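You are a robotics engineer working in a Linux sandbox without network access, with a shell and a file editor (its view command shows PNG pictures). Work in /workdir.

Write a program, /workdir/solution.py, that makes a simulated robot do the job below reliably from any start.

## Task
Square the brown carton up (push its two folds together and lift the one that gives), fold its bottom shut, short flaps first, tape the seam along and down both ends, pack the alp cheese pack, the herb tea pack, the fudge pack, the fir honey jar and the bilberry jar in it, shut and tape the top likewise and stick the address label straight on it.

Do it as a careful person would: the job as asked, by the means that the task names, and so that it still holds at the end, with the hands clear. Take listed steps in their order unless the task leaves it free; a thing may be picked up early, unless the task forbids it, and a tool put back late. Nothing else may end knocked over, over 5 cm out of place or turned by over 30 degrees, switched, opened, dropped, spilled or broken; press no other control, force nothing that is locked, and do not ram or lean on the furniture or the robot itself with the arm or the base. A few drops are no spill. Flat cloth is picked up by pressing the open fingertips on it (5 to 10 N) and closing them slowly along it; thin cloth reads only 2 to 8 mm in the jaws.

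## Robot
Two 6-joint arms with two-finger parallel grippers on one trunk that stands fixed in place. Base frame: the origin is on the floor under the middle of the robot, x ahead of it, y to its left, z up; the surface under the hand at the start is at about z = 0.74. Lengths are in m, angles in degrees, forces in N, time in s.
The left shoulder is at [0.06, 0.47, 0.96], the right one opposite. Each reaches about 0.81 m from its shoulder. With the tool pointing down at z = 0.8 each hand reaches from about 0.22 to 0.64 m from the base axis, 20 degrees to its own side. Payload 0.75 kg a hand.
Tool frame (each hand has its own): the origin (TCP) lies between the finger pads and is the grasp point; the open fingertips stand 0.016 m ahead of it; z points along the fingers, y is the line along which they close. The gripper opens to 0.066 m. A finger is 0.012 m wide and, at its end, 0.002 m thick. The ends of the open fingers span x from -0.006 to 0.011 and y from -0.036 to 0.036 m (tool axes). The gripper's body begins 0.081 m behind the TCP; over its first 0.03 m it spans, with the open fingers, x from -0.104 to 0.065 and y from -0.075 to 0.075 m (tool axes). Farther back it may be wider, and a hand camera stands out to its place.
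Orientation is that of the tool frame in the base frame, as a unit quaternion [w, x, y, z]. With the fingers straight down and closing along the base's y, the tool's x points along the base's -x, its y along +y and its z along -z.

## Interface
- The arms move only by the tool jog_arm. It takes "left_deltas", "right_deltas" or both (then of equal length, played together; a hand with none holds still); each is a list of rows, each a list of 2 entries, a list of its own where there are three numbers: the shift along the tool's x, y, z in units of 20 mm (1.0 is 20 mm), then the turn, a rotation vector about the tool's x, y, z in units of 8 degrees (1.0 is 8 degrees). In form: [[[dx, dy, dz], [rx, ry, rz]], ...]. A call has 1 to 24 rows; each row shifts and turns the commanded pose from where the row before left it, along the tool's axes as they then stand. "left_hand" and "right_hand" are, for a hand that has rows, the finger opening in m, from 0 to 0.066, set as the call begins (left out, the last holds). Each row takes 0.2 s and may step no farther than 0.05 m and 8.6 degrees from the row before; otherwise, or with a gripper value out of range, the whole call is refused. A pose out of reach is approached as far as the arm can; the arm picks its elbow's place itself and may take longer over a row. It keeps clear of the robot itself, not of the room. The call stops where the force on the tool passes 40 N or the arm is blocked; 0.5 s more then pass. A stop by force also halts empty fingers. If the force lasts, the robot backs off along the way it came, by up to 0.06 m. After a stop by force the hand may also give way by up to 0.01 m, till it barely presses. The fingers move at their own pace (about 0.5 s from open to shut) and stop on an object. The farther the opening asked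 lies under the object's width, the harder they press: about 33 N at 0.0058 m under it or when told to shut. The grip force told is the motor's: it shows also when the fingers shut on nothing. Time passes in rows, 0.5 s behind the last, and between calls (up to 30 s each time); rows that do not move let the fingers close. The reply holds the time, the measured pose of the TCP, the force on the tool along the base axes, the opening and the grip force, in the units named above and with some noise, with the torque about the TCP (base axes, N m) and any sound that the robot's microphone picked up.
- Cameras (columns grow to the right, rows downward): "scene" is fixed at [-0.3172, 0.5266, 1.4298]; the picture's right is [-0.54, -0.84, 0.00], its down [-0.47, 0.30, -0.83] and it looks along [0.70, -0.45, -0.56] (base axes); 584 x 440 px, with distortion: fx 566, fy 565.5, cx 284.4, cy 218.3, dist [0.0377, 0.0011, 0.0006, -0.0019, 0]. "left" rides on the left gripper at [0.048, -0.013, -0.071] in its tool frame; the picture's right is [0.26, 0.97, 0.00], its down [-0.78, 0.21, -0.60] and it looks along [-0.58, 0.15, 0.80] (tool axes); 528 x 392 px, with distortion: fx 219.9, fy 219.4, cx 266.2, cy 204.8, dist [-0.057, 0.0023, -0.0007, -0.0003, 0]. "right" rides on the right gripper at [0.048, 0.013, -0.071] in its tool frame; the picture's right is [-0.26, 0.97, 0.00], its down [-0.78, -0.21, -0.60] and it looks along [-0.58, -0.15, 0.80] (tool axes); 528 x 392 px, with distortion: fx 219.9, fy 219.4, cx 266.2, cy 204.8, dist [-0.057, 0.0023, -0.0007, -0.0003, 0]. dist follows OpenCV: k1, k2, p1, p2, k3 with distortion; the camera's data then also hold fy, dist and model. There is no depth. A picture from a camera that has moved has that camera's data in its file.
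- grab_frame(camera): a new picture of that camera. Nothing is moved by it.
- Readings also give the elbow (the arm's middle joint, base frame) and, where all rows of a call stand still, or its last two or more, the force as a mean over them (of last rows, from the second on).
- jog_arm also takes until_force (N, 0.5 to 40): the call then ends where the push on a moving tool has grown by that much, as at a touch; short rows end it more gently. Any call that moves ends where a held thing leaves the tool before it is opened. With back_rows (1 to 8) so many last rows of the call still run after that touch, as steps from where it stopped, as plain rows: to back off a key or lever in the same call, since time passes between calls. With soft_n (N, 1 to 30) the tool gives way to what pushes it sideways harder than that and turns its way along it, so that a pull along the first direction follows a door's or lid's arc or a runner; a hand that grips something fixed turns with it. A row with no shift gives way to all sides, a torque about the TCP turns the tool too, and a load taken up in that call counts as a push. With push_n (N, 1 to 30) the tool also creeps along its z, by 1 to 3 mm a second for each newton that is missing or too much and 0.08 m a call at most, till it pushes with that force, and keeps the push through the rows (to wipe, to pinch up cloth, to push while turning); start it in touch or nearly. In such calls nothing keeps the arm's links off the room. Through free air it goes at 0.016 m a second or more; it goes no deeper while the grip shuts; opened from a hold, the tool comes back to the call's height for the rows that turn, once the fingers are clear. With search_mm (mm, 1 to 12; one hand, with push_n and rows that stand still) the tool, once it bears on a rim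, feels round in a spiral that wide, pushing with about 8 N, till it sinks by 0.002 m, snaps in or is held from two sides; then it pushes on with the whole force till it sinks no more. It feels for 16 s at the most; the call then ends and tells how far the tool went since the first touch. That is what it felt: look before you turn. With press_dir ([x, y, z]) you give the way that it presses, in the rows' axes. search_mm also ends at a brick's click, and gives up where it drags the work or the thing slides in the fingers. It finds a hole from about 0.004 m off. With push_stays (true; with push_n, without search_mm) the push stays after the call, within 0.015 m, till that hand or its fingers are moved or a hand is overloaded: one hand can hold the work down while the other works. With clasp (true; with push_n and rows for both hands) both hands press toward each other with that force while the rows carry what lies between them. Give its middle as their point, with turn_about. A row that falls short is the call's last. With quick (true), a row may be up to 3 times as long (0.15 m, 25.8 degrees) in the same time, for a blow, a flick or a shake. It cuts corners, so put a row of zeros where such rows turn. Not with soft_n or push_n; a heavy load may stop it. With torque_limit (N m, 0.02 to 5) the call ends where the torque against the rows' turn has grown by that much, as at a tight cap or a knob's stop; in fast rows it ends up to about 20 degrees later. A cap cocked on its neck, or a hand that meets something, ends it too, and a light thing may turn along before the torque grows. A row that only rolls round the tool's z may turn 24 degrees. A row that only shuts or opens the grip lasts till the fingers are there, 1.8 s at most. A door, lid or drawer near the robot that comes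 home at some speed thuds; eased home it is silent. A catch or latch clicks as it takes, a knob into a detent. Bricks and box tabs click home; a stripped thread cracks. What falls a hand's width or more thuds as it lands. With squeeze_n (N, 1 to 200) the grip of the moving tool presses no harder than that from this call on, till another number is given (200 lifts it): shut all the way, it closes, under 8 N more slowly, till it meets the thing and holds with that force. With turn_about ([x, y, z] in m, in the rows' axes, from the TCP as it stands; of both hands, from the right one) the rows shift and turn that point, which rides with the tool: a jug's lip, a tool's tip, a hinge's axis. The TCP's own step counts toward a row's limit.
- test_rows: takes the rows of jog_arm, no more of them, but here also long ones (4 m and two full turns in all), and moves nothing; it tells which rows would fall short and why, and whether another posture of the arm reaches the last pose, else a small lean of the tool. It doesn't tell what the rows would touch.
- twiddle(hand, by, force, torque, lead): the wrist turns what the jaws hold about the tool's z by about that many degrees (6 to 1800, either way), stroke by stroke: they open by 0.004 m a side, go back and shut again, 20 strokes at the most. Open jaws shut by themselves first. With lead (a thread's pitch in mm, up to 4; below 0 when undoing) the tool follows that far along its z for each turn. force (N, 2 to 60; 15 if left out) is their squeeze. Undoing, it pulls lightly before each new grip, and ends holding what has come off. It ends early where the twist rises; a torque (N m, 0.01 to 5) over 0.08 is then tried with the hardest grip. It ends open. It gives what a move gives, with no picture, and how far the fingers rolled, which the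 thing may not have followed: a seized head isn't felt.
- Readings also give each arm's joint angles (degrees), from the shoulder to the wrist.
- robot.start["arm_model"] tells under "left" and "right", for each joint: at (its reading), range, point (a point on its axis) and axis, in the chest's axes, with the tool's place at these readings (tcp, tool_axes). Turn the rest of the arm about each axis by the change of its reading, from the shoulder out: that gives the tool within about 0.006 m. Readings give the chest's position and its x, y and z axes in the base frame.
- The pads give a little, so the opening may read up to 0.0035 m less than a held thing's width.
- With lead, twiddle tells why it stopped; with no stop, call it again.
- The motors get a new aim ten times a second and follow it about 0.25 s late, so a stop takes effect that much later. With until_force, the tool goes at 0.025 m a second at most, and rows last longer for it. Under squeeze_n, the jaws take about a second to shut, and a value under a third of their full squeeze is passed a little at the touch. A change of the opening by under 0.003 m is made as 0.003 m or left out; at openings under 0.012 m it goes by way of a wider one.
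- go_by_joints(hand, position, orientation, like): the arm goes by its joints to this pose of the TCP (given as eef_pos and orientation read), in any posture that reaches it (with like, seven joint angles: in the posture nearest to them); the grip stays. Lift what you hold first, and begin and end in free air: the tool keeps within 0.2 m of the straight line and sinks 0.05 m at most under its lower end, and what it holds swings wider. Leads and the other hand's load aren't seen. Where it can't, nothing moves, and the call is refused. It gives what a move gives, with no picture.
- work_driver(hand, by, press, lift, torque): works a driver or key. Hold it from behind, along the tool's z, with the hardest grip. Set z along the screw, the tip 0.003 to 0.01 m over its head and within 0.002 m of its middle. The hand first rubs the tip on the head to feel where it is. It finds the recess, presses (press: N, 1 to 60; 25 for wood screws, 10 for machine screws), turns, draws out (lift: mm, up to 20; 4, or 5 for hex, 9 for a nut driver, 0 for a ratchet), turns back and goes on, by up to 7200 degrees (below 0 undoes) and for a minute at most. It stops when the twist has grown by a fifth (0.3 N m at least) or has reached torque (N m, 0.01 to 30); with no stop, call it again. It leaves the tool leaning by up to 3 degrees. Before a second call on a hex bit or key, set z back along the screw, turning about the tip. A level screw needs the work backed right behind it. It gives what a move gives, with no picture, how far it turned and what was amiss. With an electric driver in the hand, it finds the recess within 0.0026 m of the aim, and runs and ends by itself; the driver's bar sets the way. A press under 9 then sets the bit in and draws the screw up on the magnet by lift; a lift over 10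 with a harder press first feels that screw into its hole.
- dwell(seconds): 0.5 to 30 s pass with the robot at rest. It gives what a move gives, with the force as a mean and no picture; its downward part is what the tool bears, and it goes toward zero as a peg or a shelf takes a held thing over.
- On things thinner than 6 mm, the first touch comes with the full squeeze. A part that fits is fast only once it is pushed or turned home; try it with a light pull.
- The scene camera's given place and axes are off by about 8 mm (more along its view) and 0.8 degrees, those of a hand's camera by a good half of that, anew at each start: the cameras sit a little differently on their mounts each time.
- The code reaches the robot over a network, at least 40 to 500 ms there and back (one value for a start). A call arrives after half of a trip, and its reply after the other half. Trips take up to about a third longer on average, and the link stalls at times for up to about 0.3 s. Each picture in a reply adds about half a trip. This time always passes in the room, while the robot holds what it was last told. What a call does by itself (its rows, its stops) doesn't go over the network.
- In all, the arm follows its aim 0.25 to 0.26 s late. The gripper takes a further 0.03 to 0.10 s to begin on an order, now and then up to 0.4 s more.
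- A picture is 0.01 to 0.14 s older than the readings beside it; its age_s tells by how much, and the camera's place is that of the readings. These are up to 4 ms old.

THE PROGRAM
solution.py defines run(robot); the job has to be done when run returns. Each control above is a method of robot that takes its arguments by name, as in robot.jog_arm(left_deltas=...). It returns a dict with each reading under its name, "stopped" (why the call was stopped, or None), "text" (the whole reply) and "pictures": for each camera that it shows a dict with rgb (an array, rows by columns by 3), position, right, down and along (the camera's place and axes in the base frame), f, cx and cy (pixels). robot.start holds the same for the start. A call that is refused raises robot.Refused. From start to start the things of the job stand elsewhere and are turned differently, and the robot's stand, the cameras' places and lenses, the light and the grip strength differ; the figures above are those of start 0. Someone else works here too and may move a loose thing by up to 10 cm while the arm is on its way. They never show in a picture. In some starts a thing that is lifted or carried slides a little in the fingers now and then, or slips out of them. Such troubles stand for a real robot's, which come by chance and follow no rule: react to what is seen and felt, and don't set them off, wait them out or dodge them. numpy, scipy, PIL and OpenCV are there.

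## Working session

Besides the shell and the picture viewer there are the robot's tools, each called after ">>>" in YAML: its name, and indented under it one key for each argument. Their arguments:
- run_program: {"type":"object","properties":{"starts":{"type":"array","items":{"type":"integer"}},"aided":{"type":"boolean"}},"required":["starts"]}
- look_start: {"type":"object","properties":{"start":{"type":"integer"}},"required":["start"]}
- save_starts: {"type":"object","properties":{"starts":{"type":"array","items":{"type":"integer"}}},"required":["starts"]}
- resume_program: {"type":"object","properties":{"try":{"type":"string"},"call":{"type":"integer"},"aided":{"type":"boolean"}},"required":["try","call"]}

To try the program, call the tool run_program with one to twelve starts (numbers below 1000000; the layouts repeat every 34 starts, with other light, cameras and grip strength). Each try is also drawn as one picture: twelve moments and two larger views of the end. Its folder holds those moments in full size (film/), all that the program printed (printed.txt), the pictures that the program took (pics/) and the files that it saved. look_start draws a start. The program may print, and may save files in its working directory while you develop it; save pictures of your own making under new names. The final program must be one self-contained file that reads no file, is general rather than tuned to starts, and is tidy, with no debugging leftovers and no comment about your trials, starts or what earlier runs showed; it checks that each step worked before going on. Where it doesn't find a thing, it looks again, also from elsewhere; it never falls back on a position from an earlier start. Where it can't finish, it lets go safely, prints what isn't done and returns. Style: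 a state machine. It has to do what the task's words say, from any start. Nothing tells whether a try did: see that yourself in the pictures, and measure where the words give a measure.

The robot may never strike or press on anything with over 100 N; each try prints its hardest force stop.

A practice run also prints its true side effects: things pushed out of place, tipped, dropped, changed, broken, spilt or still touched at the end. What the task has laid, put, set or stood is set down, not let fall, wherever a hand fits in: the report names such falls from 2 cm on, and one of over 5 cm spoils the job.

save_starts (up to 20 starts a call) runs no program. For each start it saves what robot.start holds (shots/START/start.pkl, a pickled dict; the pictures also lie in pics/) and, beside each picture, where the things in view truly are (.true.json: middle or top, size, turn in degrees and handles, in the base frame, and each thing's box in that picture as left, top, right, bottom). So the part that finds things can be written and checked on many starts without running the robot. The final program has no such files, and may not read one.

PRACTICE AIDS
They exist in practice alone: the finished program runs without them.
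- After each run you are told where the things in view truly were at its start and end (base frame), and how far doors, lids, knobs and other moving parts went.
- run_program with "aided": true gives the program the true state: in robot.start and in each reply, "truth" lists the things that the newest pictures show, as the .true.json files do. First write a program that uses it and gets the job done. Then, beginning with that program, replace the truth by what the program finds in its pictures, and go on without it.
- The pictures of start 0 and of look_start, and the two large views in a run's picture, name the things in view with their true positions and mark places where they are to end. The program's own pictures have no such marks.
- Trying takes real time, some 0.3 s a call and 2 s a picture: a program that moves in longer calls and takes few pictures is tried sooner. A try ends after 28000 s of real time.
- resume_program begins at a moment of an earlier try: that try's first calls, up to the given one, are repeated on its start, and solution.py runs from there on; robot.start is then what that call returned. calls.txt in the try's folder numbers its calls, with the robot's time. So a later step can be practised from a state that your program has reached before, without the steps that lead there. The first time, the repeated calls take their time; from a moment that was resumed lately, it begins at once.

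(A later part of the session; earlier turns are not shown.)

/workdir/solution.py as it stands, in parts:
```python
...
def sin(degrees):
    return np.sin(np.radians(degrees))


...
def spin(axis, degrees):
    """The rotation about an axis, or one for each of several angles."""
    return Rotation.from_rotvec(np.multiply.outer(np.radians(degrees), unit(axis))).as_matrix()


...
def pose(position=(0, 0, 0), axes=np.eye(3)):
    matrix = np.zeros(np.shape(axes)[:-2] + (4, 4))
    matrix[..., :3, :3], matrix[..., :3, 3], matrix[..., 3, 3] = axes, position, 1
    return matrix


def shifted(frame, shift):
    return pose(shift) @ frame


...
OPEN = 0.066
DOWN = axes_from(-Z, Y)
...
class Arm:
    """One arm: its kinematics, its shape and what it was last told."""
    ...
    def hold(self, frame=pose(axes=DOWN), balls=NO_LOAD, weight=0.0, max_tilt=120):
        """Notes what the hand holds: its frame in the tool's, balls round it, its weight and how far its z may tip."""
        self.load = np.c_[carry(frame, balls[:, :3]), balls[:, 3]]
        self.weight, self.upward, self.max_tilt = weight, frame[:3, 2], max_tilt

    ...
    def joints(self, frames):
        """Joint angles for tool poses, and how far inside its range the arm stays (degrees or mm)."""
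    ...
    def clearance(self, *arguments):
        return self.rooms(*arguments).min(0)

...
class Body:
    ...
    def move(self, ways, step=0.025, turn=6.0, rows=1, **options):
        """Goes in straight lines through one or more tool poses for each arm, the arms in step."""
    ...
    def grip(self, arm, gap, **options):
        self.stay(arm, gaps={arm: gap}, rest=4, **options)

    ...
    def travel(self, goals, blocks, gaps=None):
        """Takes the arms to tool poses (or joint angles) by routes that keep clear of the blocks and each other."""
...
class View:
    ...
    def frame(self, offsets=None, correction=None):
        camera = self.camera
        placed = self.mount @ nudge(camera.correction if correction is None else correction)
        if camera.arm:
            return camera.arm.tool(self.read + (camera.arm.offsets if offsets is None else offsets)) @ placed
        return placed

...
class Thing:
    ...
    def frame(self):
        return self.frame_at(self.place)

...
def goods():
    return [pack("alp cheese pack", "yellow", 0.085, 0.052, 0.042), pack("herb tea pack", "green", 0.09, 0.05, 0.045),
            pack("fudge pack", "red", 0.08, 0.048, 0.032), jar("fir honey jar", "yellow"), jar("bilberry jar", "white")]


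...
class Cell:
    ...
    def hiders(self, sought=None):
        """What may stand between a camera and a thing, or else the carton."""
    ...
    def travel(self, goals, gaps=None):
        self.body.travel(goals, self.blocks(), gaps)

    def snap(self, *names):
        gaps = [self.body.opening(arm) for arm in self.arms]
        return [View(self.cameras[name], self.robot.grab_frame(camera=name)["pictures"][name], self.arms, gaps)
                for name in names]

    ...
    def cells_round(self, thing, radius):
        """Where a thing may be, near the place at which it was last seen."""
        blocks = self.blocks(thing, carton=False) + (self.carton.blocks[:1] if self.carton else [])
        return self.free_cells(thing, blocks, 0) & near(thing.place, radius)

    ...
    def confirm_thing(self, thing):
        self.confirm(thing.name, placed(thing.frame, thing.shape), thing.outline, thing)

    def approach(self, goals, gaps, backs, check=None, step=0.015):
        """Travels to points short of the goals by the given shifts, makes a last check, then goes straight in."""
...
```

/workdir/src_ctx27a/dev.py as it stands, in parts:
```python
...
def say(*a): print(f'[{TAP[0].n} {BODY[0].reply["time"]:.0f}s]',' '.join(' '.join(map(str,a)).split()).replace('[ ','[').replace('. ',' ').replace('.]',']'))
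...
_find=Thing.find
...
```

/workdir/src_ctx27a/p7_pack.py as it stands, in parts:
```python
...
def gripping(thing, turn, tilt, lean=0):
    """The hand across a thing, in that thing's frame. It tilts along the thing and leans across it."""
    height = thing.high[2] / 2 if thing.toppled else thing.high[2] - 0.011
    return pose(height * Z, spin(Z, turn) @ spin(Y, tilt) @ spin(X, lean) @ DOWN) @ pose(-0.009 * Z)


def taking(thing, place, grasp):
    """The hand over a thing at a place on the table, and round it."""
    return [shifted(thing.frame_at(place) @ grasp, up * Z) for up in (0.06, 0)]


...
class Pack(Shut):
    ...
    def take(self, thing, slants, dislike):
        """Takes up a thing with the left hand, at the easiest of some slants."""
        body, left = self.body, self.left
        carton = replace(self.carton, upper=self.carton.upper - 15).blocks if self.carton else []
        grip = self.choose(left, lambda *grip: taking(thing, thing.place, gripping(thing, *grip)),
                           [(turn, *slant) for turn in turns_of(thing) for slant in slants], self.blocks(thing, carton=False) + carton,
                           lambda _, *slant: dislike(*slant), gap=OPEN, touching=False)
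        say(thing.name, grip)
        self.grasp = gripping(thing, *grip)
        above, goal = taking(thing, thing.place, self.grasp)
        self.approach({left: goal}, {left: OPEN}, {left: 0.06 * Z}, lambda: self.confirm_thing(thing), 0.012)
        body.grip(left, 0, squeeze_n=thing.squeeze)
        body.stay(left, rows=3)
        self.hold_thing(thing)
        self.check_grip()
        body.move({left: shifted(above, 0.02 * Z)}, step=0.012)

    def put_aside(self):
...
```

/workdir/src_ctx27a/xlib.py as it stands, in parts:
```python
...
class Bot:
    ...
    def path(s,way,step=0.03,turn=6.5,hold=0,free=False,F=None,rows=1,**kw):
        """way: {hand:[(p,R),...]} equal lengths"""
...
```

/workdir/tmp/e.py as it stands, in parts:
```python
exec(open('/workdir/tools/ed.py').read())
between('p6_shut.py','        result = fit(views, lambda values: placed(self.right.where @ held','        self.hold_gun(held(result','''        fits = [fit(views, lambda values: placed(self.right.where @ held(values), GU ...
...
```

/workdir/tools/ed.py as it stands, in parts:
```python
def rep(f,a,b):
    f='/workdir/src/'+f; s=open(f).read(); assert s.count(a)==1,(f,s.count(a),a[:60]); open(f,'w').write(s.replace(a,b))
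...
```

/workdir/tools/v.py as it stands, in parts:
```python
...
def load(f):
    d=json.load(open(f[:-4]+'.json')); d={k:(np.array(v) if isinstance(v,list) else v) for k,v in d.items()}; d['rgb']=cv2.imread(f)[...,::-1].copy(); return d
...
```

```bash
cd /workdir; cat tmp/q.py; python3 tmp/q.py 103_start186 58 68 left; python3 tmp/q.py 103_start186 132 140 left; cat src/p1_arm.py | sed -n 1,215p
```

```text
import sys,pickle,numpy as np
np.set_printoptions(precision=3,suppress=True,linewidth=250)
L=pickle.load(open(f'/workdir/runs/{sys.argv[1]}/log.pkl','rb')); a,b=int(sys.argv[2]),int(sys.argv[3]); h=sys.argv[4]
for e in L:
    if a<=e['n']<=b:
        print(e['n'],f"{e['t']:.0f}",np.array(e[h]['pos']),np.round(e[h]['q']).astype(int),'F',np.round(e[h]['F']).astype(int),f"g{e[h]['gap']*1000:.0f}",(e['stopped'] or '')[:70],e['heard'] or '')
58 94 [0.627 0.184 0.838] [ 28  54   0  49  -5  58 100] F [-6  3  0] g66  
62 95 [0.618 0.181 0.826] [ 29  54   0  50  -5  58 102] F [2 0 1] g66  
63 96 [0.627 0.179 0.842] [ 28  54   0  48  -5  59 101] F [-5  2 -1] g66  
64 98 [0.621 0.183 0.772] [ 28  58   0  52  -5  51 102] F [-3  2  2] g66  
65 101 [0.621 0.183 0.771] [ 28  59   0  52  -5  51 101] F [-7  3  1] g52  
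66 102 [0.622 0.183 0.771] [ 28  59   0  52  -5  51 101] F [-6  3  2] g52  
67 104 [0.625 0.182 0.814] [ 28  55   0  50  -5  56 101] F [ 0  1 -1] g40 stopped in row 4 (left hand): the held thing left the tool; the comman 
68 106 [0.625 0.181 0.814] [ 28  55   0  50  -5  56 101] F [-3  2 -1] g15  
133 183 [0.633 0.179 0.768] [ 28  63   0  43  -5  56 102] F [-5  2  1] g66  
134 186 [0.633 0.177 0.769] [ 28  63   0  43  -6  56 102] F [-8  4  2] g52  
135 187 [0.633 0.177 0.769] [ 28  63   0  43  -6  56 102] F [-6  4  2] g52  
136 189 [0.634 0.176 0.847] [ 28  57   0  39  -5  65 101] F [ 2 -1 -4] g49  
137 195 [0.589 0.449 0.851] [  1  46   0  58   2  81 -27] F [ 8  0 -2] g49  
138 198 [0.545 0.516 0.824] [ -7  45   0  67   4  81 -69] F [ 7  1 -3] g49  
139 199 [0.554 0.522 0.835] [ -7  45   0  65   3  82 -69] F [ 0  0 -4] g49  
140 200 [0.547 0.518 0.83 ] [ -7  45   0  66   3  82 -68] F [ 7  0 -2] g49  

# ---------------------------------------------------------------- the arms

UPPER_ARM, FOREARM, HAND, ELBOW_BEND = 0.30594, 0.3, 0.2, 11.31
WRIST_REACH = 0.601
# The wrist stays bent to one side, because rows can't pass through its straight position.
JOINT_LOW = vec(-168, -98, 8, -168, 10, -168)
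JOINT_HIGH = vec(168, 66, 172, 168, 121, 168)
JOINT_LEVER = np.radians(vec(0.5, 0.5, 0.4, 0.2, 0.2, 0.12))
JOINT_FRICTION = vec(0.1, 0.95, 0.48, 0.15, 0.15, 0.1)
JOINT_STIFFNESS = vec(160, 170, 150, 70, 45, 6)
FINGERTIP = 0.016
OPEN = 0.066
DOWN = axes_from(-Z, Y)
FINGER_RINGS = vec(0.001, 0.011, 0.023, 0.038, 0.055, 0.075)
TIP_BALLS = 12
HAND_BALLS = np.array([(0, y, -0.092, 0.02) for y in (-0.058, -0.03, 0, 0.03, 0.058)]
                      + [(0.05, y, -0.086, 0.017) for y in (-0.012, 0.012)]
                      + [(-0.082, 0, -0.12, 0.03), (-0.04, 0, -0.125, 0.026)]
                      + [(0, 0, z, 0.036) for z in (-0.128, -0.165, -0.2)])
NO_LOAD = np.zeros((0, 4))
ROBOT_BLOCKS = [Block.spanning((-0.3, -0.64, 0.6), (0.18, 0.64, 0.83)),
                Block.spanning((-0.26, -0.06, 0.8), (-0.14, 0.06, 1.8))]


def at_tip(point, axes):
    """The tool pose with the fingertips at a point."""
    return pose(point - FINGERTIP * axes[:, 2], axes)


def leaning(degrees, toward):
    """Tool axes, pointing down but for a lean toward an azimuth, the jaws closing in the plane of the lean."""
    return spin(Z, toward + 90) @ spin(X, degrees) @ DOWN


class Arm:
    """One arm: its kinematics, its shape and what it was last told."""

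    def __init__(self, name):
        self.name = name
        self.mirror = -1 if name == "left" else 1
        self.shoulder = vec(0.06, -0.47 * self.mirror, 0.96)
        self.offsets = np.zeros(6)      # true joint angles less their readings
        self.read = np.zeros(6)         # the joint angles that the motors report
        self.aim = np.zeros(6)          # the true joint angles wanted
        self.sent = np.zeros(6)         # the command that is to bring them about
        self.drift = np.zeros(6)        # the way that each joint last moved
        self.push = np.zeros(3)         # the force that the hand is to exert
        self.push_point = FINGERTIP * Z
        self.gap = OPEN
        self.shunned = []               # joint angles at which the robot would not go on
        self.hold()

    def hold(self, frame=pose(axes=DOWN), balls=NO_LOAD, weight=0.0, max_tilt=120):
        """Notes what the hand holds: its frame in the tool's, balls round it, its weight and how far its z may tip."""
        self.load = np.c_[carry(frame, balls[:, :3]), balls[:, 3]]
        self.weight, self.upward, self.max_tilt = weight, frame[:3, 2], max_tilt

    def chain(self, q):
        """The elbow, the wrist, and the axes of the base, the forearm and the tool."""
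        base = spin(Z, self.mirror * q[..., 0])
        elbow = self.shoulder + UPPER_ARM * (base @ spin(Y, q[..., 1] + ELBOW_BEND))[..., 2]
        fore = base @ spin(Y, q[..., 1] + q[..., 2])
        tool = fore @ spin(Z, self.mirror * q[..., 3]) @ spin(Y, q[..., 4]) @ spin(Z, self.mirror * q[..., 5])
        return elbow, elbow + FOREARM * fore[..., 2], base, fore, tool

    def tool(self, q):
        _, wrist, _, _, axes = self.chain(q)
        return pose(wrist + HAND * axes[..., 2], axes)

    def joints(self, frames):
        """Joint angles for tool poses, and how far inside its range the arm stays (degrees or mm)."""
        frames = np.asarray(frames)
        span = frames[..., :3, 3] - HAND * frames[..., :3, 2] - self.shoulder
        reach = np.linalg.norm(span, axis=-1)
        fold = np.degrees(np.arccos(np.clip(
            (reach ** 2 - UPPER_ARM ** 2 - FOREARM ** 2) / (2 * UPPER_ARM * FOREARM), -1, 1)))
        upper = np.degrees(np.arccos(span[..., 2] / reach)
                           - np.arctan2(FOREARM * sin(fold), UPPER_ARM + FOREARM * cos(fold)))
        m = np.swapaxes(spin(Z, azimuth(span)) @ spin(Y, upper + fold), -1, -2) @ frames[..., :3, :3]
        q = np.stack([self.mirror * azimuth(span), upper - ELBOW_BEND, fold + ELBOW_BEND,
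                      self.mirror * azimuth(m[..., :, 2]), np.degrees(np.arccos(np.clip(m[..., 2, 2], -1, 1))),
                      self.mirror * np.degrees(np.arctan2(m[..., 2, 1], -m[..., 2, 0]))], -1)
        return q, np.minimum(np.minimum(q - JOINT_LOW, JOINT_HIGH - q).min(-1), 1000 * (WRIST_REACH - reach))

    def drawn_in(self, frame):
        """A tool pose, shifted toward the shoulder as far as is needed to bring it well within reach."""
        span = frame[:3, 3] - HAND * frame[:3, 2] - self.shoulder
        return shifted(frame, -unit(span) * max(np.linalg.norm(span) + 0.012 - WRIST_REACH, 0))

    def leaned_in(self, frame, lever):
        """A tool pose, leaned toward the shoulder about a point so far below it, as is needed to bring it well within reach."""
        foot = frame[:3, 3] - lever * Z
        poses = pose(foot, spin(np.cross(Z, self.shoulder - foot), np.arange(16))) @ shifted(frame, -foot)
        return poses[np.argmax(np.minimum(self.joints(poses)[1], 12))]

    def give(self, q, force):
        """How far the joints yield when the hand exerts a force."""
        elbow, wrist, base, fore, tool = self.chain(q)
        point = wrist + tool @ (HAND * Z + self.push_point)
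        axes = [self.mirror * Z, base[:, 1], base[:, 1], self.mirror * fore[:, 2],
                (fore @ spin(Z, self.mirror * q[3]))[:, 1], self.mirror * tool[:, 2]]
        pivots = np.array([self.shoulder, self.shoulder, elbow, wrist, wrist, wrist])
        return np.degrees(np.cross(axes, point - pivots) @ force / JOINT_STIFFNESS)

    def hand_balls(self, gap, load):
        """Balls (x, y, z, radius) that fill the hand and its load, in the tool frame, fingertips first."""
        radius = np.minimum(0.001 + 0.195 * FINGER_RINGS, 0.012)
        width = np.minimum(0.006 + 0.39 * FINGER_RINGS, 0.03) - radius
        fingers = [(a * w, b * (gap / 2 + r), FINGERTIP - d, r)
                   for d, r, w in zip(FINGER_RINGS, radius, width) for a in (-1, 1) for b in (-1, 1)]
        return np.vstack([fingers, HAND_BALLS, load])

    def balls(self, q, gap=None, load=None):
        """Centres and radii of balls that fill the arm, for each row of joint angles. The upper arm's come last."""
        hand = self.hand_balls(self.gap if gap is None else gap, self.load if load is None else load)
        elbow, wrist, _, _, tool = self.chain(np.atleast_2d(q))
        centres = [wrist[:, None] + (hand[:, :3] + HAND * Z) @ np.swapaxes(tool, 1, 2),
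                   wrist[:, None] + vec(0.15, 0.3, 0.45, 0.6, 0.8)[:, None] * (elbow - wrist)[:, None],
                   elbow[:, None] + vec(0, 0.25, 0.5, 0.75, 1)[:, None] * (self.shoulder - elbow)[:, None],
                   np.broadcast_to(self.shoulder - 0.08 * Z, (len(tool), 1, 3))]
        return np.concatenate(centres, 1), np.r_[hand[:, 3], [0.038] * 5, 0.055, 0.045, 0.045, 0.045, 0.08, 0.1]

    def apart(self, q, other, gap=None):
        """The room left to the balls of the other arm, for each row of joint angles."""
        centres, radii = self.balls(q, gap)
        distances = np.linalg.norm(centres[:, :, None] - other[0][:, None], axis=-1)
        return (distances - radii[:, None] - other[1]).min((1, 2)) - 0.008

    def rooms(self, q, blocks, other=None, gap=None, touching=False):
        """The room between the arm and each obstacle, for each row of joint angles.

        other holds the balls of the other arm. With touching, the fingertips and the load don't count.
        """
        centres, radii = self.balls(q, gap)
        moving = np.arange(len(radii) - 6)
        if touching:
            moving = np.r_[TIP_BALLS:len(moving) - 5 - len(self.load), moving[-5:]]
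        points, sizes = centres[:, moving], radii[moving]
        room = [(block.distance(points) - sizes).min(1) for block in blocks + ROBOT_BLOCKS]
        room.append((points[..., 2] - TABLE - sizes).min(1))
        own = np.linalg.norm(points[:, :-5, None] - centres[:, None, -5:], axis=-1)
        room.append((own - sizes[:-5, None] - radii[-5:]).min((1, 2)) - 0.008)
        if other is not None:
            room.append(self.apart(q, other, gap))
        return np.array(room)

    def clearance(self, *arguments):
        return self.rooms(*arguments).min(0)

    @property
    def where(self):
        """The tool's pose as measured."""
        return self.tool(self.read + self.offsets)

    @property
    def target(self):
        return self.tool(self.aim)

    @property
    def tip(self):
        return carry(self.where, FINGERTIP * Z)


def joint_line(points, spacing):
    """Evenly spaced joint angles along a chain of joint angles, both ends included."""
    points = np.array(points)
    along = np.r_[0, np.cumsum(np.linalg.norm(np.diff(points, axis=0) * JOINT_LEVER, axis=1) + 1e-9)]
    marks = np.linspace(0, along[-1], int(along[-1] / spacing) + 2)
    return np.column_stack([np.interp(marks, along, joint) for joint in points.T])


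def find_route(arm, goal, blocks, other, gap):
    """A chain of joint angles from the arm's aim to a goal that keeps clear of everything, or None."""
    ends = np.array([arm.aim, goal])
    end_rooms = arm.rooms(ends, blocks, other, gap)[:, None] - 0.003
    least_upright = min(cos(arm.max_tilt), arm.target[2, :3] @ arm.upward - 0.03)
    rng = np.random.default_rng(0)

    def clear(a, b):
        line = joint_line([a, b], 0.015)
        from_ends = np.linalg.norm((line[:, None] - ends) * JOINT_LEVER, axis=-1)
        wanted = np.minimum((end_rooms + 0.12 * from_ends).min(2), 0.022)
        return (np.all(arm.tool(line)[:, 2, :3] @ arm.upward > least_upright)
                and np.all(arm.rooms(line, blocks, other, gap) > wanted))

    def length(chain):
        return np.linalg.norm(np.diff(chain, axis=0) * JOINT_LEVER, axis=1).sum()

    def shortened(chain):
        for _ in range(60):
            marks = joint_line(chain, 0.03)
            i, j = np.sort(rng.choice(len(marks), 2, replace=False))
            along = np.array([length(chain[:k + 1]) for k in range(len(chain))]) / length(chain) * (len(marks) - 1)
            shorter = np.vstack([chain[along < i], marks[[i, j]], chain[along > j + 1e-6]])
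            if length(shorter) < length(chain) - 0.01 and clear(marks[i], marks[j]):
                chain = shorter
        return chain

    if clear(*ends):
        return ends
    trees = [[ends[:1]], [ends[1:]]]
    for k in range(1200):
        grown, opposite = trees[k % 2], trees[1 - k % 2]
        if k < 12:
            sample = arm.joints(shifted(arm.tool(ends[k % 2]), 0.04 * (1 + k // 2) * Z))[0]
        else:
            sample = ends[0] + rng.uniform(-0.2, 1.2, 6) * (ends[1] - ends[0]) + rng.normal(0, 30, 6)
        sample = np.clip(sample, JOINT_LOW + (3, 3, 22, 3, 3, 3), JOINT_HIGH - 3)
        branch = min(grown, key=lambda chain: length([chain[-1], sample]))
        node = branch[-1] + (sample - branch[-1]) * min(1, rng.uniform(0.04, 0.3) / length([branch[-1], sample]))
        if not clear(branch[-1], node):
            continue
        grown.append(np.vstack([branch, node]))
        for meeting in sorted(opposite, key=lambda chain: length([chain[-1], node]))[:2]:
```

```bash
cd /workdir; sed -n 256,382p src/p1_arm.py; grep -n "squeeze" src/p3_things.py; grep -hE "^\[[0-9]+ [0-9]+s\] (alp cheese pack|herb tea pack|fudge pack|fir honey jar|bilberry jar) \(" runs/{09[6-9],10*,110}_*/printed.txt | awk -F'[(,)]' '{print $4}' | sort | uniq -c
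```

```text
    def play(self, tracks, rest=1, push=None, gaps=None, **options):
        """Follows rows of joint angles, leading the soft joints by their friction and by the push wanted."""
        count = len(next(iter(tracks.values())))
        states = {}
        for arm, track in tracks.items():
            force = vec(*(push or {}).get(arm, arm.push))
            aim, drift, rows = arm.aim, arm.drift, [np.r_[arm.sent, arm.aim, arm.drift, arm.push]]
            for k, q in enumerate(track, 1):
                now = arm.push + (force - arm.push) * k / count
                drift, aim = np.clip(drift + (q - aim) / 0.15, -1, 1), q
                rows.append(np.r_[q - arm.offsets + JOINT_FRICTION * drift + arm.give(q, now + arm.weight * Z), q, drift, now])
            states[arm] = np.array(rows)
        parts = np.ones(count)
        for arm, rows in states.items():
            frames = arm.tool(rows[:, :6])
            parts = np.maximum.reduce([parts, np.linalg.norm(np.diff(frames[:, :3, 3], axis=0), axis=1) / 0.042,
                                       np.linalg.norm(turn_between(frames[:-1], frames[1:]), axis=1) / 7.8])
        marks = np.r_[0, np.concatenate([k + np.arange(1, n + 1) / n for k, n in enumerate(np.ceil(parts))]),
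                      [count] * rest]
        for arm, rows in states.items():
            states[arm] = np.column_stack([np.interp(marks, np.arange(count + 1), column) for column in rows.T])
        for arm, gap in (gaps or {}).items():
            options[arm.name + "_hand"] = arm.gap = float(gap)
        for first in range(0, len(marks) - 1, 24):
            self.send({arm: rows[first:first + 25] for arm, rows in states.items()}, options)

    def send(self, states, options):
        deltas = {}
        for arm, rows in states.items():
            frames = arm.tool(rows[:, :6])
            shifts = np.einsum("nij,ni->nj", frames[:-1, :3, :3], np.diff(frames[:, :3, 3], axis=0))
            turns = turn_between(frames[:-1], frames[1:])
            deltas[arm.name + "_deltas"] = np.stack([shifts / 0.02, turns / 8], 1).tolist()
            arm.sent, arm.aim, arm.drift, arm.push = np.split(rows[-1], [6, 12, 18])
        self.note(self.robot.jog_arm(**deltas, **options))
        short = any("out of reach" in key for key in self.reply)
        if short or self.reply["stopped"]:
            for arm in states:
                self.adopt(arm)
                arm.shunned += [arm.aim] if short else []
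            raise Trouble("a pose was out of reach" if short else f"the arm stopped: {self.reply['stopped']}")

    def move(self, ways, step=0.025, turn=6.0, rows=1, **options):
        """Goes in straight lines through one or more tool poses for each arm, the arms in step."""
        ways = {arm: np.concatenate([[arm.target], np.reshape(way, (-1, 4, 4))]) for arm, way in ways.items()}
        counts = rows
        for way in ways.values():
            counts = np.maximum(counts, np.maximum(np.linalg.norm(np.diff(way[:, :3, 3], axis=0), axis=1) / step,
                                                   np.linalg.norm(turn_between(way[:-1], way[1:]), axis=1) / turn))
        counts = np.ceil(counts - 1e-6)
        tracks = {}
        for arm, way in ways.items():
            frames = np.concatenate([between(a, b, np.arange(1, n + 1) / n) for a, b, n in zip(way, way[1:], counts)])
            tracks[arm], margins = arm.joints(frames)
            jumps = np.abs(np.diff(np.vstack([arm.aim, tracks[arm]]), axis=0))
            if margins.min() < min(-3, arm.joints(way[0])[1] - 1) or jumps.max() > 60:
                raise Trouble(f"the {arm.name} arm can't follow its way")
        self.play(tracks, **options)

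    def stay(self, *arms, **options):
        self.move({arm: arm.target for arm in arms}, **options)

    def grip(self, arm, gap, **options):
        self.stay(arm, gaps={arm: gap}, rest=4, **options)

    def feel(self, directions, limit, stride=0.004):
        """Moves hands on till each meets something, and leaves them just touching. Tells how far each went."""
        def resistance(arm):
            return (1500 * (arm.target - arm.where)[:3, 3] - self.force(arm)) @ directions[arm]

        starts = {arm: arm.target for arm in directions}
        idle = {arm: np.clip(resistance(arm), 0, 7) for arm in directions}
        for _ in range(int(limit / stride) + 3):
            free = [arm for arm in directions if resistance(arm) < idle[arm] + 12]
            if not free:
                break
            self.move({arm: shifted(arm.target, stride * directions[arm]) for arm in free})
        else:
            raise Trouble("a hand did not meet what it felt for")
        gone = {arm: ((arm.where - starts[arm])[:3, 3] @ way) * way for arm, way in directions.items()}
        self.move({arm: shifted(starts[arm], gone[arm]) for arm in directions}, rest=0)
        return gone

    def settle(self, *arms):
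        """In free air, learns how far each arm sags under its command, to make up for it from now on."""
        for arm in arms:
            arm.sent = arm.sent + 0.7 * np.clip(arm.read + arm.offsets - arm.aim, -3, 3)

    def trim(self, *arms, tolerance=0.0015):
        """In free air, moves the hands on till they are measured where they were told to go."""
        for _ in range(2):
            goals = {arm: arm.target for arm in arms if np.linalg.norm(
                carry(arm.where, arm.push_point) - carry(arm.target, arm.push_point)) > tolerance}
            for arm in goals:
                error = np.clip(arm.read + arm.offsets - arm.aim, -4, 4)
                arm.aim, arm.sent = arm.aim + error, arm.sent + error
            if goals:
                self.move(goals, rest=1)

    def travel(self, goals, blocks, gaps=None):
        """Takes the arms to tool poses (or joint angles) by routes that keep clear of the blocks and each other."""
        goals = {arm: goal if goal.ndim == 1 else arm.joints(goal)[0] for arm, goal in goals.items()}
        gaps = gaps or {}
        if any(arm.joints(arm.tool(q))[1] < -3 or q[2] < 16 for arm, q in goals.items()):
            raise Trouble("a goal is out of reach")
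        for order in itertools.permutations(goals):
            routes, standing = {}, {arm: arm.aim for arm in self.arms}
            for arm in order:
                other = self.other(arm)
                route = find_route(arm, goals[arm], blocks, other.balls(standing[other]), gaps.get(arm))
                if route is None:
                    break
                routes[arm], standing[arm] = route, goals[arm]
            else:
                break
        else:
            raise Trouble("no clear route")
        lines = {arm: joint_line(route, 0.035) for arm, route in routes.items()}
        count = max(map(len, lines.values()))
        even = {arm: line[np.minimum(np.arange(count), len(line) - 1)] for arm, line in lines.items()}
        together = len(even) == 1 or self.left.apart(even[self.left], self.right.balls(even[self.right])).min() > 0.025
        for batch in [even] if together else [{arm: line} for arm, line in lines.items()]:
            self.play({arm: line[1:] for arm, line in batch.items()}, rest=2,
                      push={arm: np.zeros(3) for arm in batch}, gaps={arm: gaps[arm] for arm in batch if arm in gaps})
            self.settle(*batch)

151:    squeeze: float = 15.0   # how hard it may be gripped
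224:    return Thing(name, colour, plate(low, high), cuboid(low, high), low, high, range(-90, 90, 10), squeeze=5.5)
      6  -16
    270  0
```

```bash
cd /workdir; ls runs/103_start186/pics | grep png | sort -n | sed -n 26,42p | tr '\n' ' '; ls runs/095_start118/pics | grep png | sort -n | sed -n 26,42p | tr '\n' ' '; cat runs/095_start118/printed.txt; python3 - <<'E'
import cv2,json,numpy as np
for n in ('052_left','055_left','072_left','081_left'):
    d=json.load(open(f'/workdir/runs/111_start220/pics/{n}.json')); print(n,np.round(d['position'],3),np.round(d['along'],2))
ims=[]
for n in ('049','053','058','074','082'):
    im=cv2.imread(f'/workdir/runs/111_start220/pics/{n}_scene.png')[95:185,265:355]; im=cv2.resize(im,(270,270),interpolation=cv2.INTER_CUBIC); cv2.putText(im,n,(4,16),0,0.55,(0,255,255),2); ims.append(im)
cv2.imwrite('/workdir/tmp/m.png',np.hstack(ims))
E
```

```text
041_right.png 043_left.png 044_right.png 045_scene.png 048_left.png 049_scene.png 051_left.png 052_right.png 053_scene.png 065_left.png 066_scene.png 068_left.png 069_right.png 070_scene.png 086_left.png 087_scene.png 089_left.png While trying to check the tape: there is not enough tape on the far end.
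052_left [0.58  0.271 0.949] [-0.05 -0.06 -1.  ]
055_left [0.599 0.137 0.896] [ 0.29  0.53 -0.79]
072_left [0.598 0.17  0.972] [ 0.02  0.37 -0.93]
081_left [0.624 0.188 0.979] [-0.    0.24 -0.97]ls: cannot access 'runs/095_start118/pics': No such file or directory
```

View /workdir/tmp/m.png

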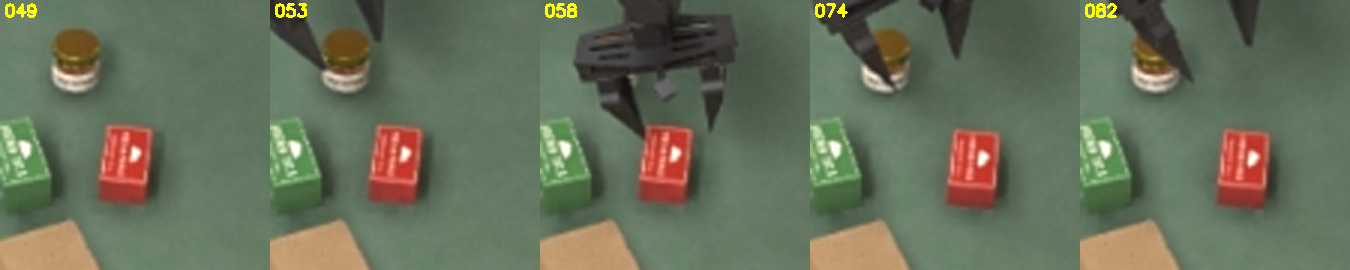

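```bash
cd /workdir; cat exp/j.py; sed -n 60,112p src/dev.py | cut -c1-220; sed -n 138,230p src/p3_things.py; grep -n "self.take(\|gripping(\|shift_thing" src/p*.py | cut -c1-150
```

```text
def main(robot): drive(robot)
    return ok
Thing.find=find
def drive(robot,resume=None,until='done',state=None,fix=None):
    if resume:
        robot.n=resume[1]; job=Load(open(f'/workdir/runs/{resume[0]}/snap_{resume[1]}.pkl','rb')).load(); BODY[:]=[job.body]
        for a in job.arms:
            for k,v in Arm(a.name).__dict__.items(): a.__dict__.setdefault(k,v)
        if not hasattr(job,'fields'):
            st=pickle.load(open(f"/workdir/shots/{int(resume[0].split('start')[1])%34}/start.pkl",'rb')); b=Body.__new__(Body); b.left,b.right=b.arms=Arm('left'),Arm('right'); b.sounds=[]; b.note(st)
            job.fields={a:View(Camera(a.name,c),st['pictures'][a.name],[c],[OPEN]) for a,c in zip(job.arms,b.arms)}
        if state: job.state=state
        if fix: fix(job)
    else: job=Job(robot)
    for v in job.fields.values(): v.rgb=v.brightness=v.roughness=None
    try:
        while job.state not in(until,'done'):
            Dump(open(f'snap_{robot.n}.pkl','wb')).dump(job); say(job.state); job.step()
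        Dump(open(f'snap_{robot.n}.pkl','wb')).dump(job); say('end')
    finally:
        pickle.dump(dict(fits=FITS,offsets=[a.offsets for a in job.arms],cams=[(c.correction,c.table_colour) for c in job.cameras.values()]),open('extra.pkl','wb'))
    return job
def true_carton(job):
    T={t['name'][13:]:t for t in TAP[0].fresh or [] if t['name'].startswith('brown carton')}
    V={'back bottom flap':(-.056,0,.08675),'front bottom flap':(-.056,0,-.08675),'back top flap':(.056,0,.08675),'front top flap':(.056,0,-.08675),
       'left bottom flap':(-.052,.12175,0),'right bottom flap':(-.052,-.12175,0),'left top flap':(.052,.12175,0),'right top flap':(.052,-.12175,0)}
    P={'':(0,0,-.08675),'back wall':(0,0,.08675),'left wall':(0,.12175,0),'right wall':(0,-.12175,0)}
    a=[(V[k],T[k]['pivot']) for k in V if k in T]+[(P[k],T[k]['centre']) for k in P if k in T]
    if len(a)<3: return None
    m=np.array([x[0] for x in a]); w=np.array([x[1] for x in a]); R=Rotation.align_vectors(w-w.mean(0),m-m.mean(0))[0].as_matrix(); c=w.mean(0)-R@m.mean(0)
    x=R[:,1]*np.sign(R[:,1]@job.carton.frame[:3,0]); z=R[:,0]*np.sign(R[:,0]@job.carton.frame[:3,2])
    return pose(c,np.column_stack([x,np.cross(z,x),z]))
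def true_gun_frame(job):
    t=[t for t in TAP[0].fresh or [] if t['name']=='red tape gun']
    if not t: return None
    t=t[0]; c=vec(*t['centre']); v=c-vec(*t['handles'][0]); y=-job.right.where[:3,1]
    R=Rotation.align_vectors([unit(v),y],[unit(vec(0.094,0.0163,0)),Y],weights=[10,1])[0].as_matrix()
    return pose(c-R@vec(-0.141,0.051,0.029),R)
def true_gun(job):
    G,C=true_gun_frame(job),true_carton(job)
    if G is None or C is None: return 'unseen'
    b=within(job.carton.frame,carry(job.right.where@job.held,ROLLER))-TOP*Z
    fl=[round(t['now']) for t in TAP[0].fresh if 'flap' in t['name'] and t['name'][13:17] in('back','fron') and ('top' if job.upright else 'bottom') in t['name']]
    return f"true {((within(C,carry(G,ROLLER))-TOP*Z)*1000).round()} own {(b*1000).round()} box {(C[:3,3]*1000).round()} {azimuth(C[:3,0]):.0f} {min(fl+[99])} F {(job.body.force(job.right)@C[:3,:3]).round()} {(job.body.f
def mark(job): Dump(open(f'snap_{TAP[0].n}.pkl','wb')).dump(job); say('mark')
def true_thing(job, thing):
    t=[t for t in (job.snap('left','right','scene') and 0 or TAP[0].truth.values()) if t['name']==thing.name and t['n']>TAP[0].n-3]; C=true_carton(job)
    if not t or C is None: return 'unseen'
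    return f"{(within(C,vec(*t[0]['centre']))*1000).round()} yaw {wrap(t[0].get('yaw',0)-azimuth(C[:3,0]),180):.0f} box {(C[:3,3]*1000).round()} {azimuth(C[:3,0]):.0f} { {k:v for k,v in t[0].items() if k not in ('name','
def true_label(job):
    t=[t for t in TAP[0].fresh or [] if t['name']=='address label']; C=true_carton(job)
    if C is None: C=job.carton.frame
    if not t: return 'unseen'
    return f"{((within(C,vec(*t[0]['centre']))-TOP*Z)*1000).round()} yaw {wrap(t[0].get('yaw',0)+90-azimuth(C[:3,0]),180):.0f} tilt {t[0].get('tilt')} {t[0].get('foot_top_z')}"

@dataclass(eq=False)
class Thing:
    """Something that stands on the table: how it looks, how big it is and where it was last seen."""
    name: str
    colour: str
    face: np.ndarray        # the level part of it that has this colour
    shape: np.ndarray
    low: np.ndarray         # two corners of a cuboid round it
    high: np.ndarray
    yaws: range
    outline: str = "anything"
    parts: tuple = ()       # smaller cuboids that fit it better
    squeeze: float = 15.0   # how hard it may be gripped
    place: np.ndarray = None
    slipped: bool = False   # whether it has fallen from a hand, and may have come to rest in any way
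    toppled: bool = False

    @property
    def is_jar(self):
        return len(self.yaws) == 1

    def frame_at(self, place):
        return on_table(*place) @ (TOPPLED if self.toppled else np.eye(4))

    @property
    def frame(self):
        return self.frame_at(self.place)

    @property
    def block(self):
        return Block.spanning(self.low, self.high, self.frame)

    @property
    def centre(self):
        return self.block.frame[:3, 3]

    @property
    def blocks(self):
        return [Block.spanning(low, high, self.frame) for low, high in self.parts] or [self.block]

    def moved(self, move):
        """The thing after a shift, and a turn about its middle."""
        swing = spin(Z, self.place[2]) - spin(Z, self.place[2] + move[2])
        return replace(self, place=self.place + move + swing @ (self.low + self.high) / 2)

    def find(self, views, region, hiders=(), least=0.55):
        """Looks for the thing over some cells of the grid and keeps its place. Tells whether it showed well enough."""
        best = least
        for outline, share in dict.fromkeys(((self.outline, 1), (self.colour, 1), (self.outline, 0.4))):
            cells = region
            for _ in range(3):
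                *guess, score = spot(views, self.colour, outline, self.face, self.yaws, 0.015, cells, share)
                if score < 0.15:
                    break
                result = fit(views, lambda values: placed(on_table(*values), self.shape), self.outline, guess,
                             (0.015, 0.015, 1e-3 if self.is_jar else 15), 0.012, 0.005, hiders, creases=True)
                if result.support + score / 2 > best:
                    best, self.place = result.support + score / 2, result.values
                if best > 1.02:
                    return True
                cells = cells & ~near(vec(*guess), 0.04)
        return best > least

    def find_toppled(self, views, region, hiders):
        """Tells whether a jar shows on its side, and keeps its place then. The lid's rim has its colour, the neck has not."""
        def tint(frame, height):
            points = carry(frame, [0.025 * heading(angle) + height * Z for angle in range(135, 226, 9)])
            like, clear = np.concatenate([view.seen(self.colour, points) for view in views], 1)
            return like @ clear / (clear.sum() + 3)

        centre = spot(views, "anything", "anything", disc(0, 0, 0.035, 0.027), [0], 0.015, region)[:2]
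        best, self.toppled = 0.88, False
        for yaw in range(0, 360, 30):
            result = fit(views, lambda values: placed(on_table(*values) @ TOPPLED, self.shape), "anything", (*centre, yaw),
                         (0.015, 0.015, 15), 0.012, 0.005, hiders, creases=True)
            frame = on_table(*result.values) @ TOPPLED
            score = result.support + tint(frame, 0.0445) - tint(frame, 0.034)
            if score > best:
                best, self.place, self.toppled = score, result.values, True
        say('toppled', self.toppled, round(best, 2), self.place)
        return self.toppled


def pack(name, colour, length, width, height):
    low, high = vec(-length / 2, -width / 2, 0), vec(length / 2, width / 2, height)
    return Thing(name, colour, plate(low, high), cuboid(low, high), low, high, range(-90, 90, 10), squeeze=5.5)


def jar(name, colour):
    return Thing(name, colour, disc(0, 0, 0.049, 0.025), np.concatenate([cylinder(0.0255, 0.004, 0.049), disc(0, 0, 0.004, 0.0255)]),
                 vec(-0.026, -0.026, 0), vec(0.026, 0.026, 0.049), range(1))

src/p7_pack.py:33:def gripping(thing, turn, tilt, lean=0):
src/p7_pack.py:221:        ways = [taking(thing, place, gripping(thing, turn, tilt)) for turn in turns_of(thing) for tilt in tilts]
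src/p7_pack.py:228:        grip = self.choose(left, lambda *grip: taking(thing, thing.place, gripping(thing, *grip)),
src/p7_pack.py:232:        self.grasp = gripping(thing, *grip)
src/p7_pack.py:267:    def shift_thing(self, thing):
src/p7_pack.py:269:            self.take(thing, [(side * tilt, 0) for side in (-1, 1) for tilt in range(36, 136, 9)],
src/p7_pack.py:272:            self.take(thing, list(itertools.product(range(-42, 43, 6), (0, -8, 8, -16, 16))),
src/p7_pack.py:281:            self.shift_thing(thing)
src/p7_pack.py:295:                    self.shift_thing(thing)
src/p7_pack.py:306:                costs[tilt, 0] = self.ways_in(thing, gripping(thing, 0, tilt))[0][0]
src/p7_pack.py:308:            self.take(thing, costs, lambda tilt, _: costs[tilt, 0] + abs(tilt) / 100)
src/p7_pack.py:310:            self.shift_thing(thing)
```

```bash
cd /workdir; python3 - <<'E'
exec(open('/workdir/tools/ed.py').read())
rep('p7_pack.py','''def gripping(thing, turn, tilt, lean=0):
    """The hand across a thing, in that thing's frame. It tilts along the thing and leans across it."""
    height = thing.high[2] / 2 if thing.toppled else thing.high[2] - 0.011
    return pose(height * Z, spin(Z, turn) @ spin(Y, tilt) @ spin(X, lean) @ DOWN) @ pose(-0.009 * Z)
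''','''def gripping(thing, turn, tilt, lean=0, twist=0):
    """The hand across a thing, in that thing's frame. It tilts along the thing, leans across it and twists off its sides.

    A leaning hand goes lower, as far as the table allows, for its higher finger to get a hold.
    """
    height = thing.high[2] / 2 if thing.toppled else thing.high[2] - 0.011
    height = max(height - 0.024 * abs(sin(lean)), 0.007 + OPEN / 2 * abs(sin(lean)))
    return pose(height * Z, spin(Z, turn + twist) @ spin(Y, tilt) @ spin(X, lean) @ DOWN) @ pose(-0.009 * Z)
''')
rep('p7_pack.py','''        self.grasp = gripping(thing, *grip)
        above, goal = taking(thing, thing.place, self.grasp)
        self.approach({left: goal}, {left: OPEN}, {left: 0.06 * Z}, lambda: self.confirm_thing(thing), 0.012)
''','''        self.grasp = gripping(thing, *grip[:3])
        above, goal = taking(thing, thing.place, gripping(thing, *grip))
        say('hover', hover(self, thing, above))
        self.approach({left: goal}, {left: OPEN}, {left: 0.06 * Z}, lambda: self.confirm_thing(thing), 0.012)
''')
rep('p7_pack.py','''        body.move({left: shifted(above, 0.02 * Z)}, step=0.012)
''','''        if any(grip[2:]):
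            body.move({left: shifted(goal, 0.016 * Z)}, step=0.002)
        body.move({left: shifted(above, 0.02 * Z)}, step=0.012)
''')
rep('p7_pack.py','''            self.take(thing, list(itertools.product(range(-42, 43, 6), (0, -8, 8, -16, 16))),
                      lambda tilt, lean: abs(tilt) / 60 + abs(lean) / 20)
''','''            twists = [0] if thing.is_jar else [0, -12, 12]
            self.take(thing, list(itertools.product(range(-42, 43, 6), (0, -8, 8, -16, 16, -22, 22), twists)),
                      lambda tilt, lean, twist: abs(tilt) / 60 + (lean / 14) ** 2 + abs(twist) / 30)
''')
E
cat >> src/dev.py <<'E'
def hover(job, thing, above):
    job.travel({job.left: above}, {job.left: OPEN}); c=replace(thing)
    ok=_find(c, job.snap('left'), job.cells_round(thing, 0.02), job.hiders(thing), 0.95)
    return f"{ok} {((c.place-thing.place)*(1000,1000,1)).round(1)}"
E
echo "def main(robot): drive(robot, until='make_room')" > exp/g.py; bash tools/mk.sh g; sed -n 1,12p tools/dry.py | cut -c1-200; python3 - <<'E'
import sys; sys.path.insert(0,'/workdir')
exec(open('/workdir/solution.py').read())
L=Arm('left'); th=goods()[2]; print(th.name)
for place in (0.621,0.192,-109),(0.64,0.185,-109),(0.657,0.178,-109),(0.657,0.178,-116),(0.68,0.17,-116):
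    out=[]
    for turn in 0,180:
      for tilt in range(-42,43,6):
        for lean in (0,-8,8,-16,16,-22,22):
          for tw in 0,-12,12:
            w=np.array(taking(th,place,gripping(th,turn,tilt,lean,tw))); q,m=L.joints(w)
            if m.min()>0:
                room=L.clearance(q,[],None,OPEN,False).min()
                if room>-0.004: out.append((round(max(1-m.min()/12,0)**2+2*max(1-room/0.016,0)**2+abs(tilt)/60+(lean/14)**2+abs(tw)/30,2),turn,tilt,lean,tw,round(m.min()),round(room*1000)))
    print(place,[tuple(float(x) for x in o) for o in sorted(out)[:3]])
E
```

```text
"""dry.py starts... : the whole job with perfect tracking and no perception, to find planning failures"""
import sys; sys.path.insert(0,'/workdir/tools')
exec(open('/workdir/tools/off.py').read())
import traceback
QUIET=os.environ.get('V') is None
_say=say
def say(*a):
    if not QUIET: _say(*a)
true_box=wall=lambda *a:''; true_gun=true_thing=true_label=lambda *a:''
class Refused(Exception): pass
def dry(st,jitter=0):
    c=fake(st,Job); b=c.body; c.robot=types.SimpleNamespace(Refused=Refused); rng=np.random.default_rng(st+100*jitter); notes=[]; c.gun_home=None
fudge pack
(0.621, 0.192, -109) [(2.53, 0.0, -18.0, 8.0, 12.0, 4.0, 5.0), (2.53, 180.0, 18.0, -8.0, 12.0, 4.0, 5.0), (2.55, 0.0, -12.0, 8.0, 12.0, 2.0, 5.0)]
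(0.64, 0.185, -109) [(4.31, 0.0, 0.0, 16.0, 0.0, 0.0, 0.0), (4.31, 180.0, 0.0, -16.0, 0.0, 0.0, 0.0), (4.4, 0.0, -6.0, 16.0, 0.0, 1.0, -1.0)]
(0.657, 0.178, -109) [(5.38, 0.0, 0.0, 22.0, 0.0, 1.0, 0.0), (5.38, 180.0, 0.0, -22.0, 0.0, 1.0, 0.0), (5.48, 0.0, -6.0, 22.0, 0.0, 2.0, -1.0)]
(0.657, 0.178, -116) [(5.34, 0.0, 0.0, 22.0, 0.0, 1.0, 0.0), (5.34, 180.0, 0.0, -22.0, 0.0, 1.0, 0.0), (5.59, 0.0, -6.0, 22.0, 0.0, 1.0, -1.0)]
(0.68, 0.17, -116) []
```

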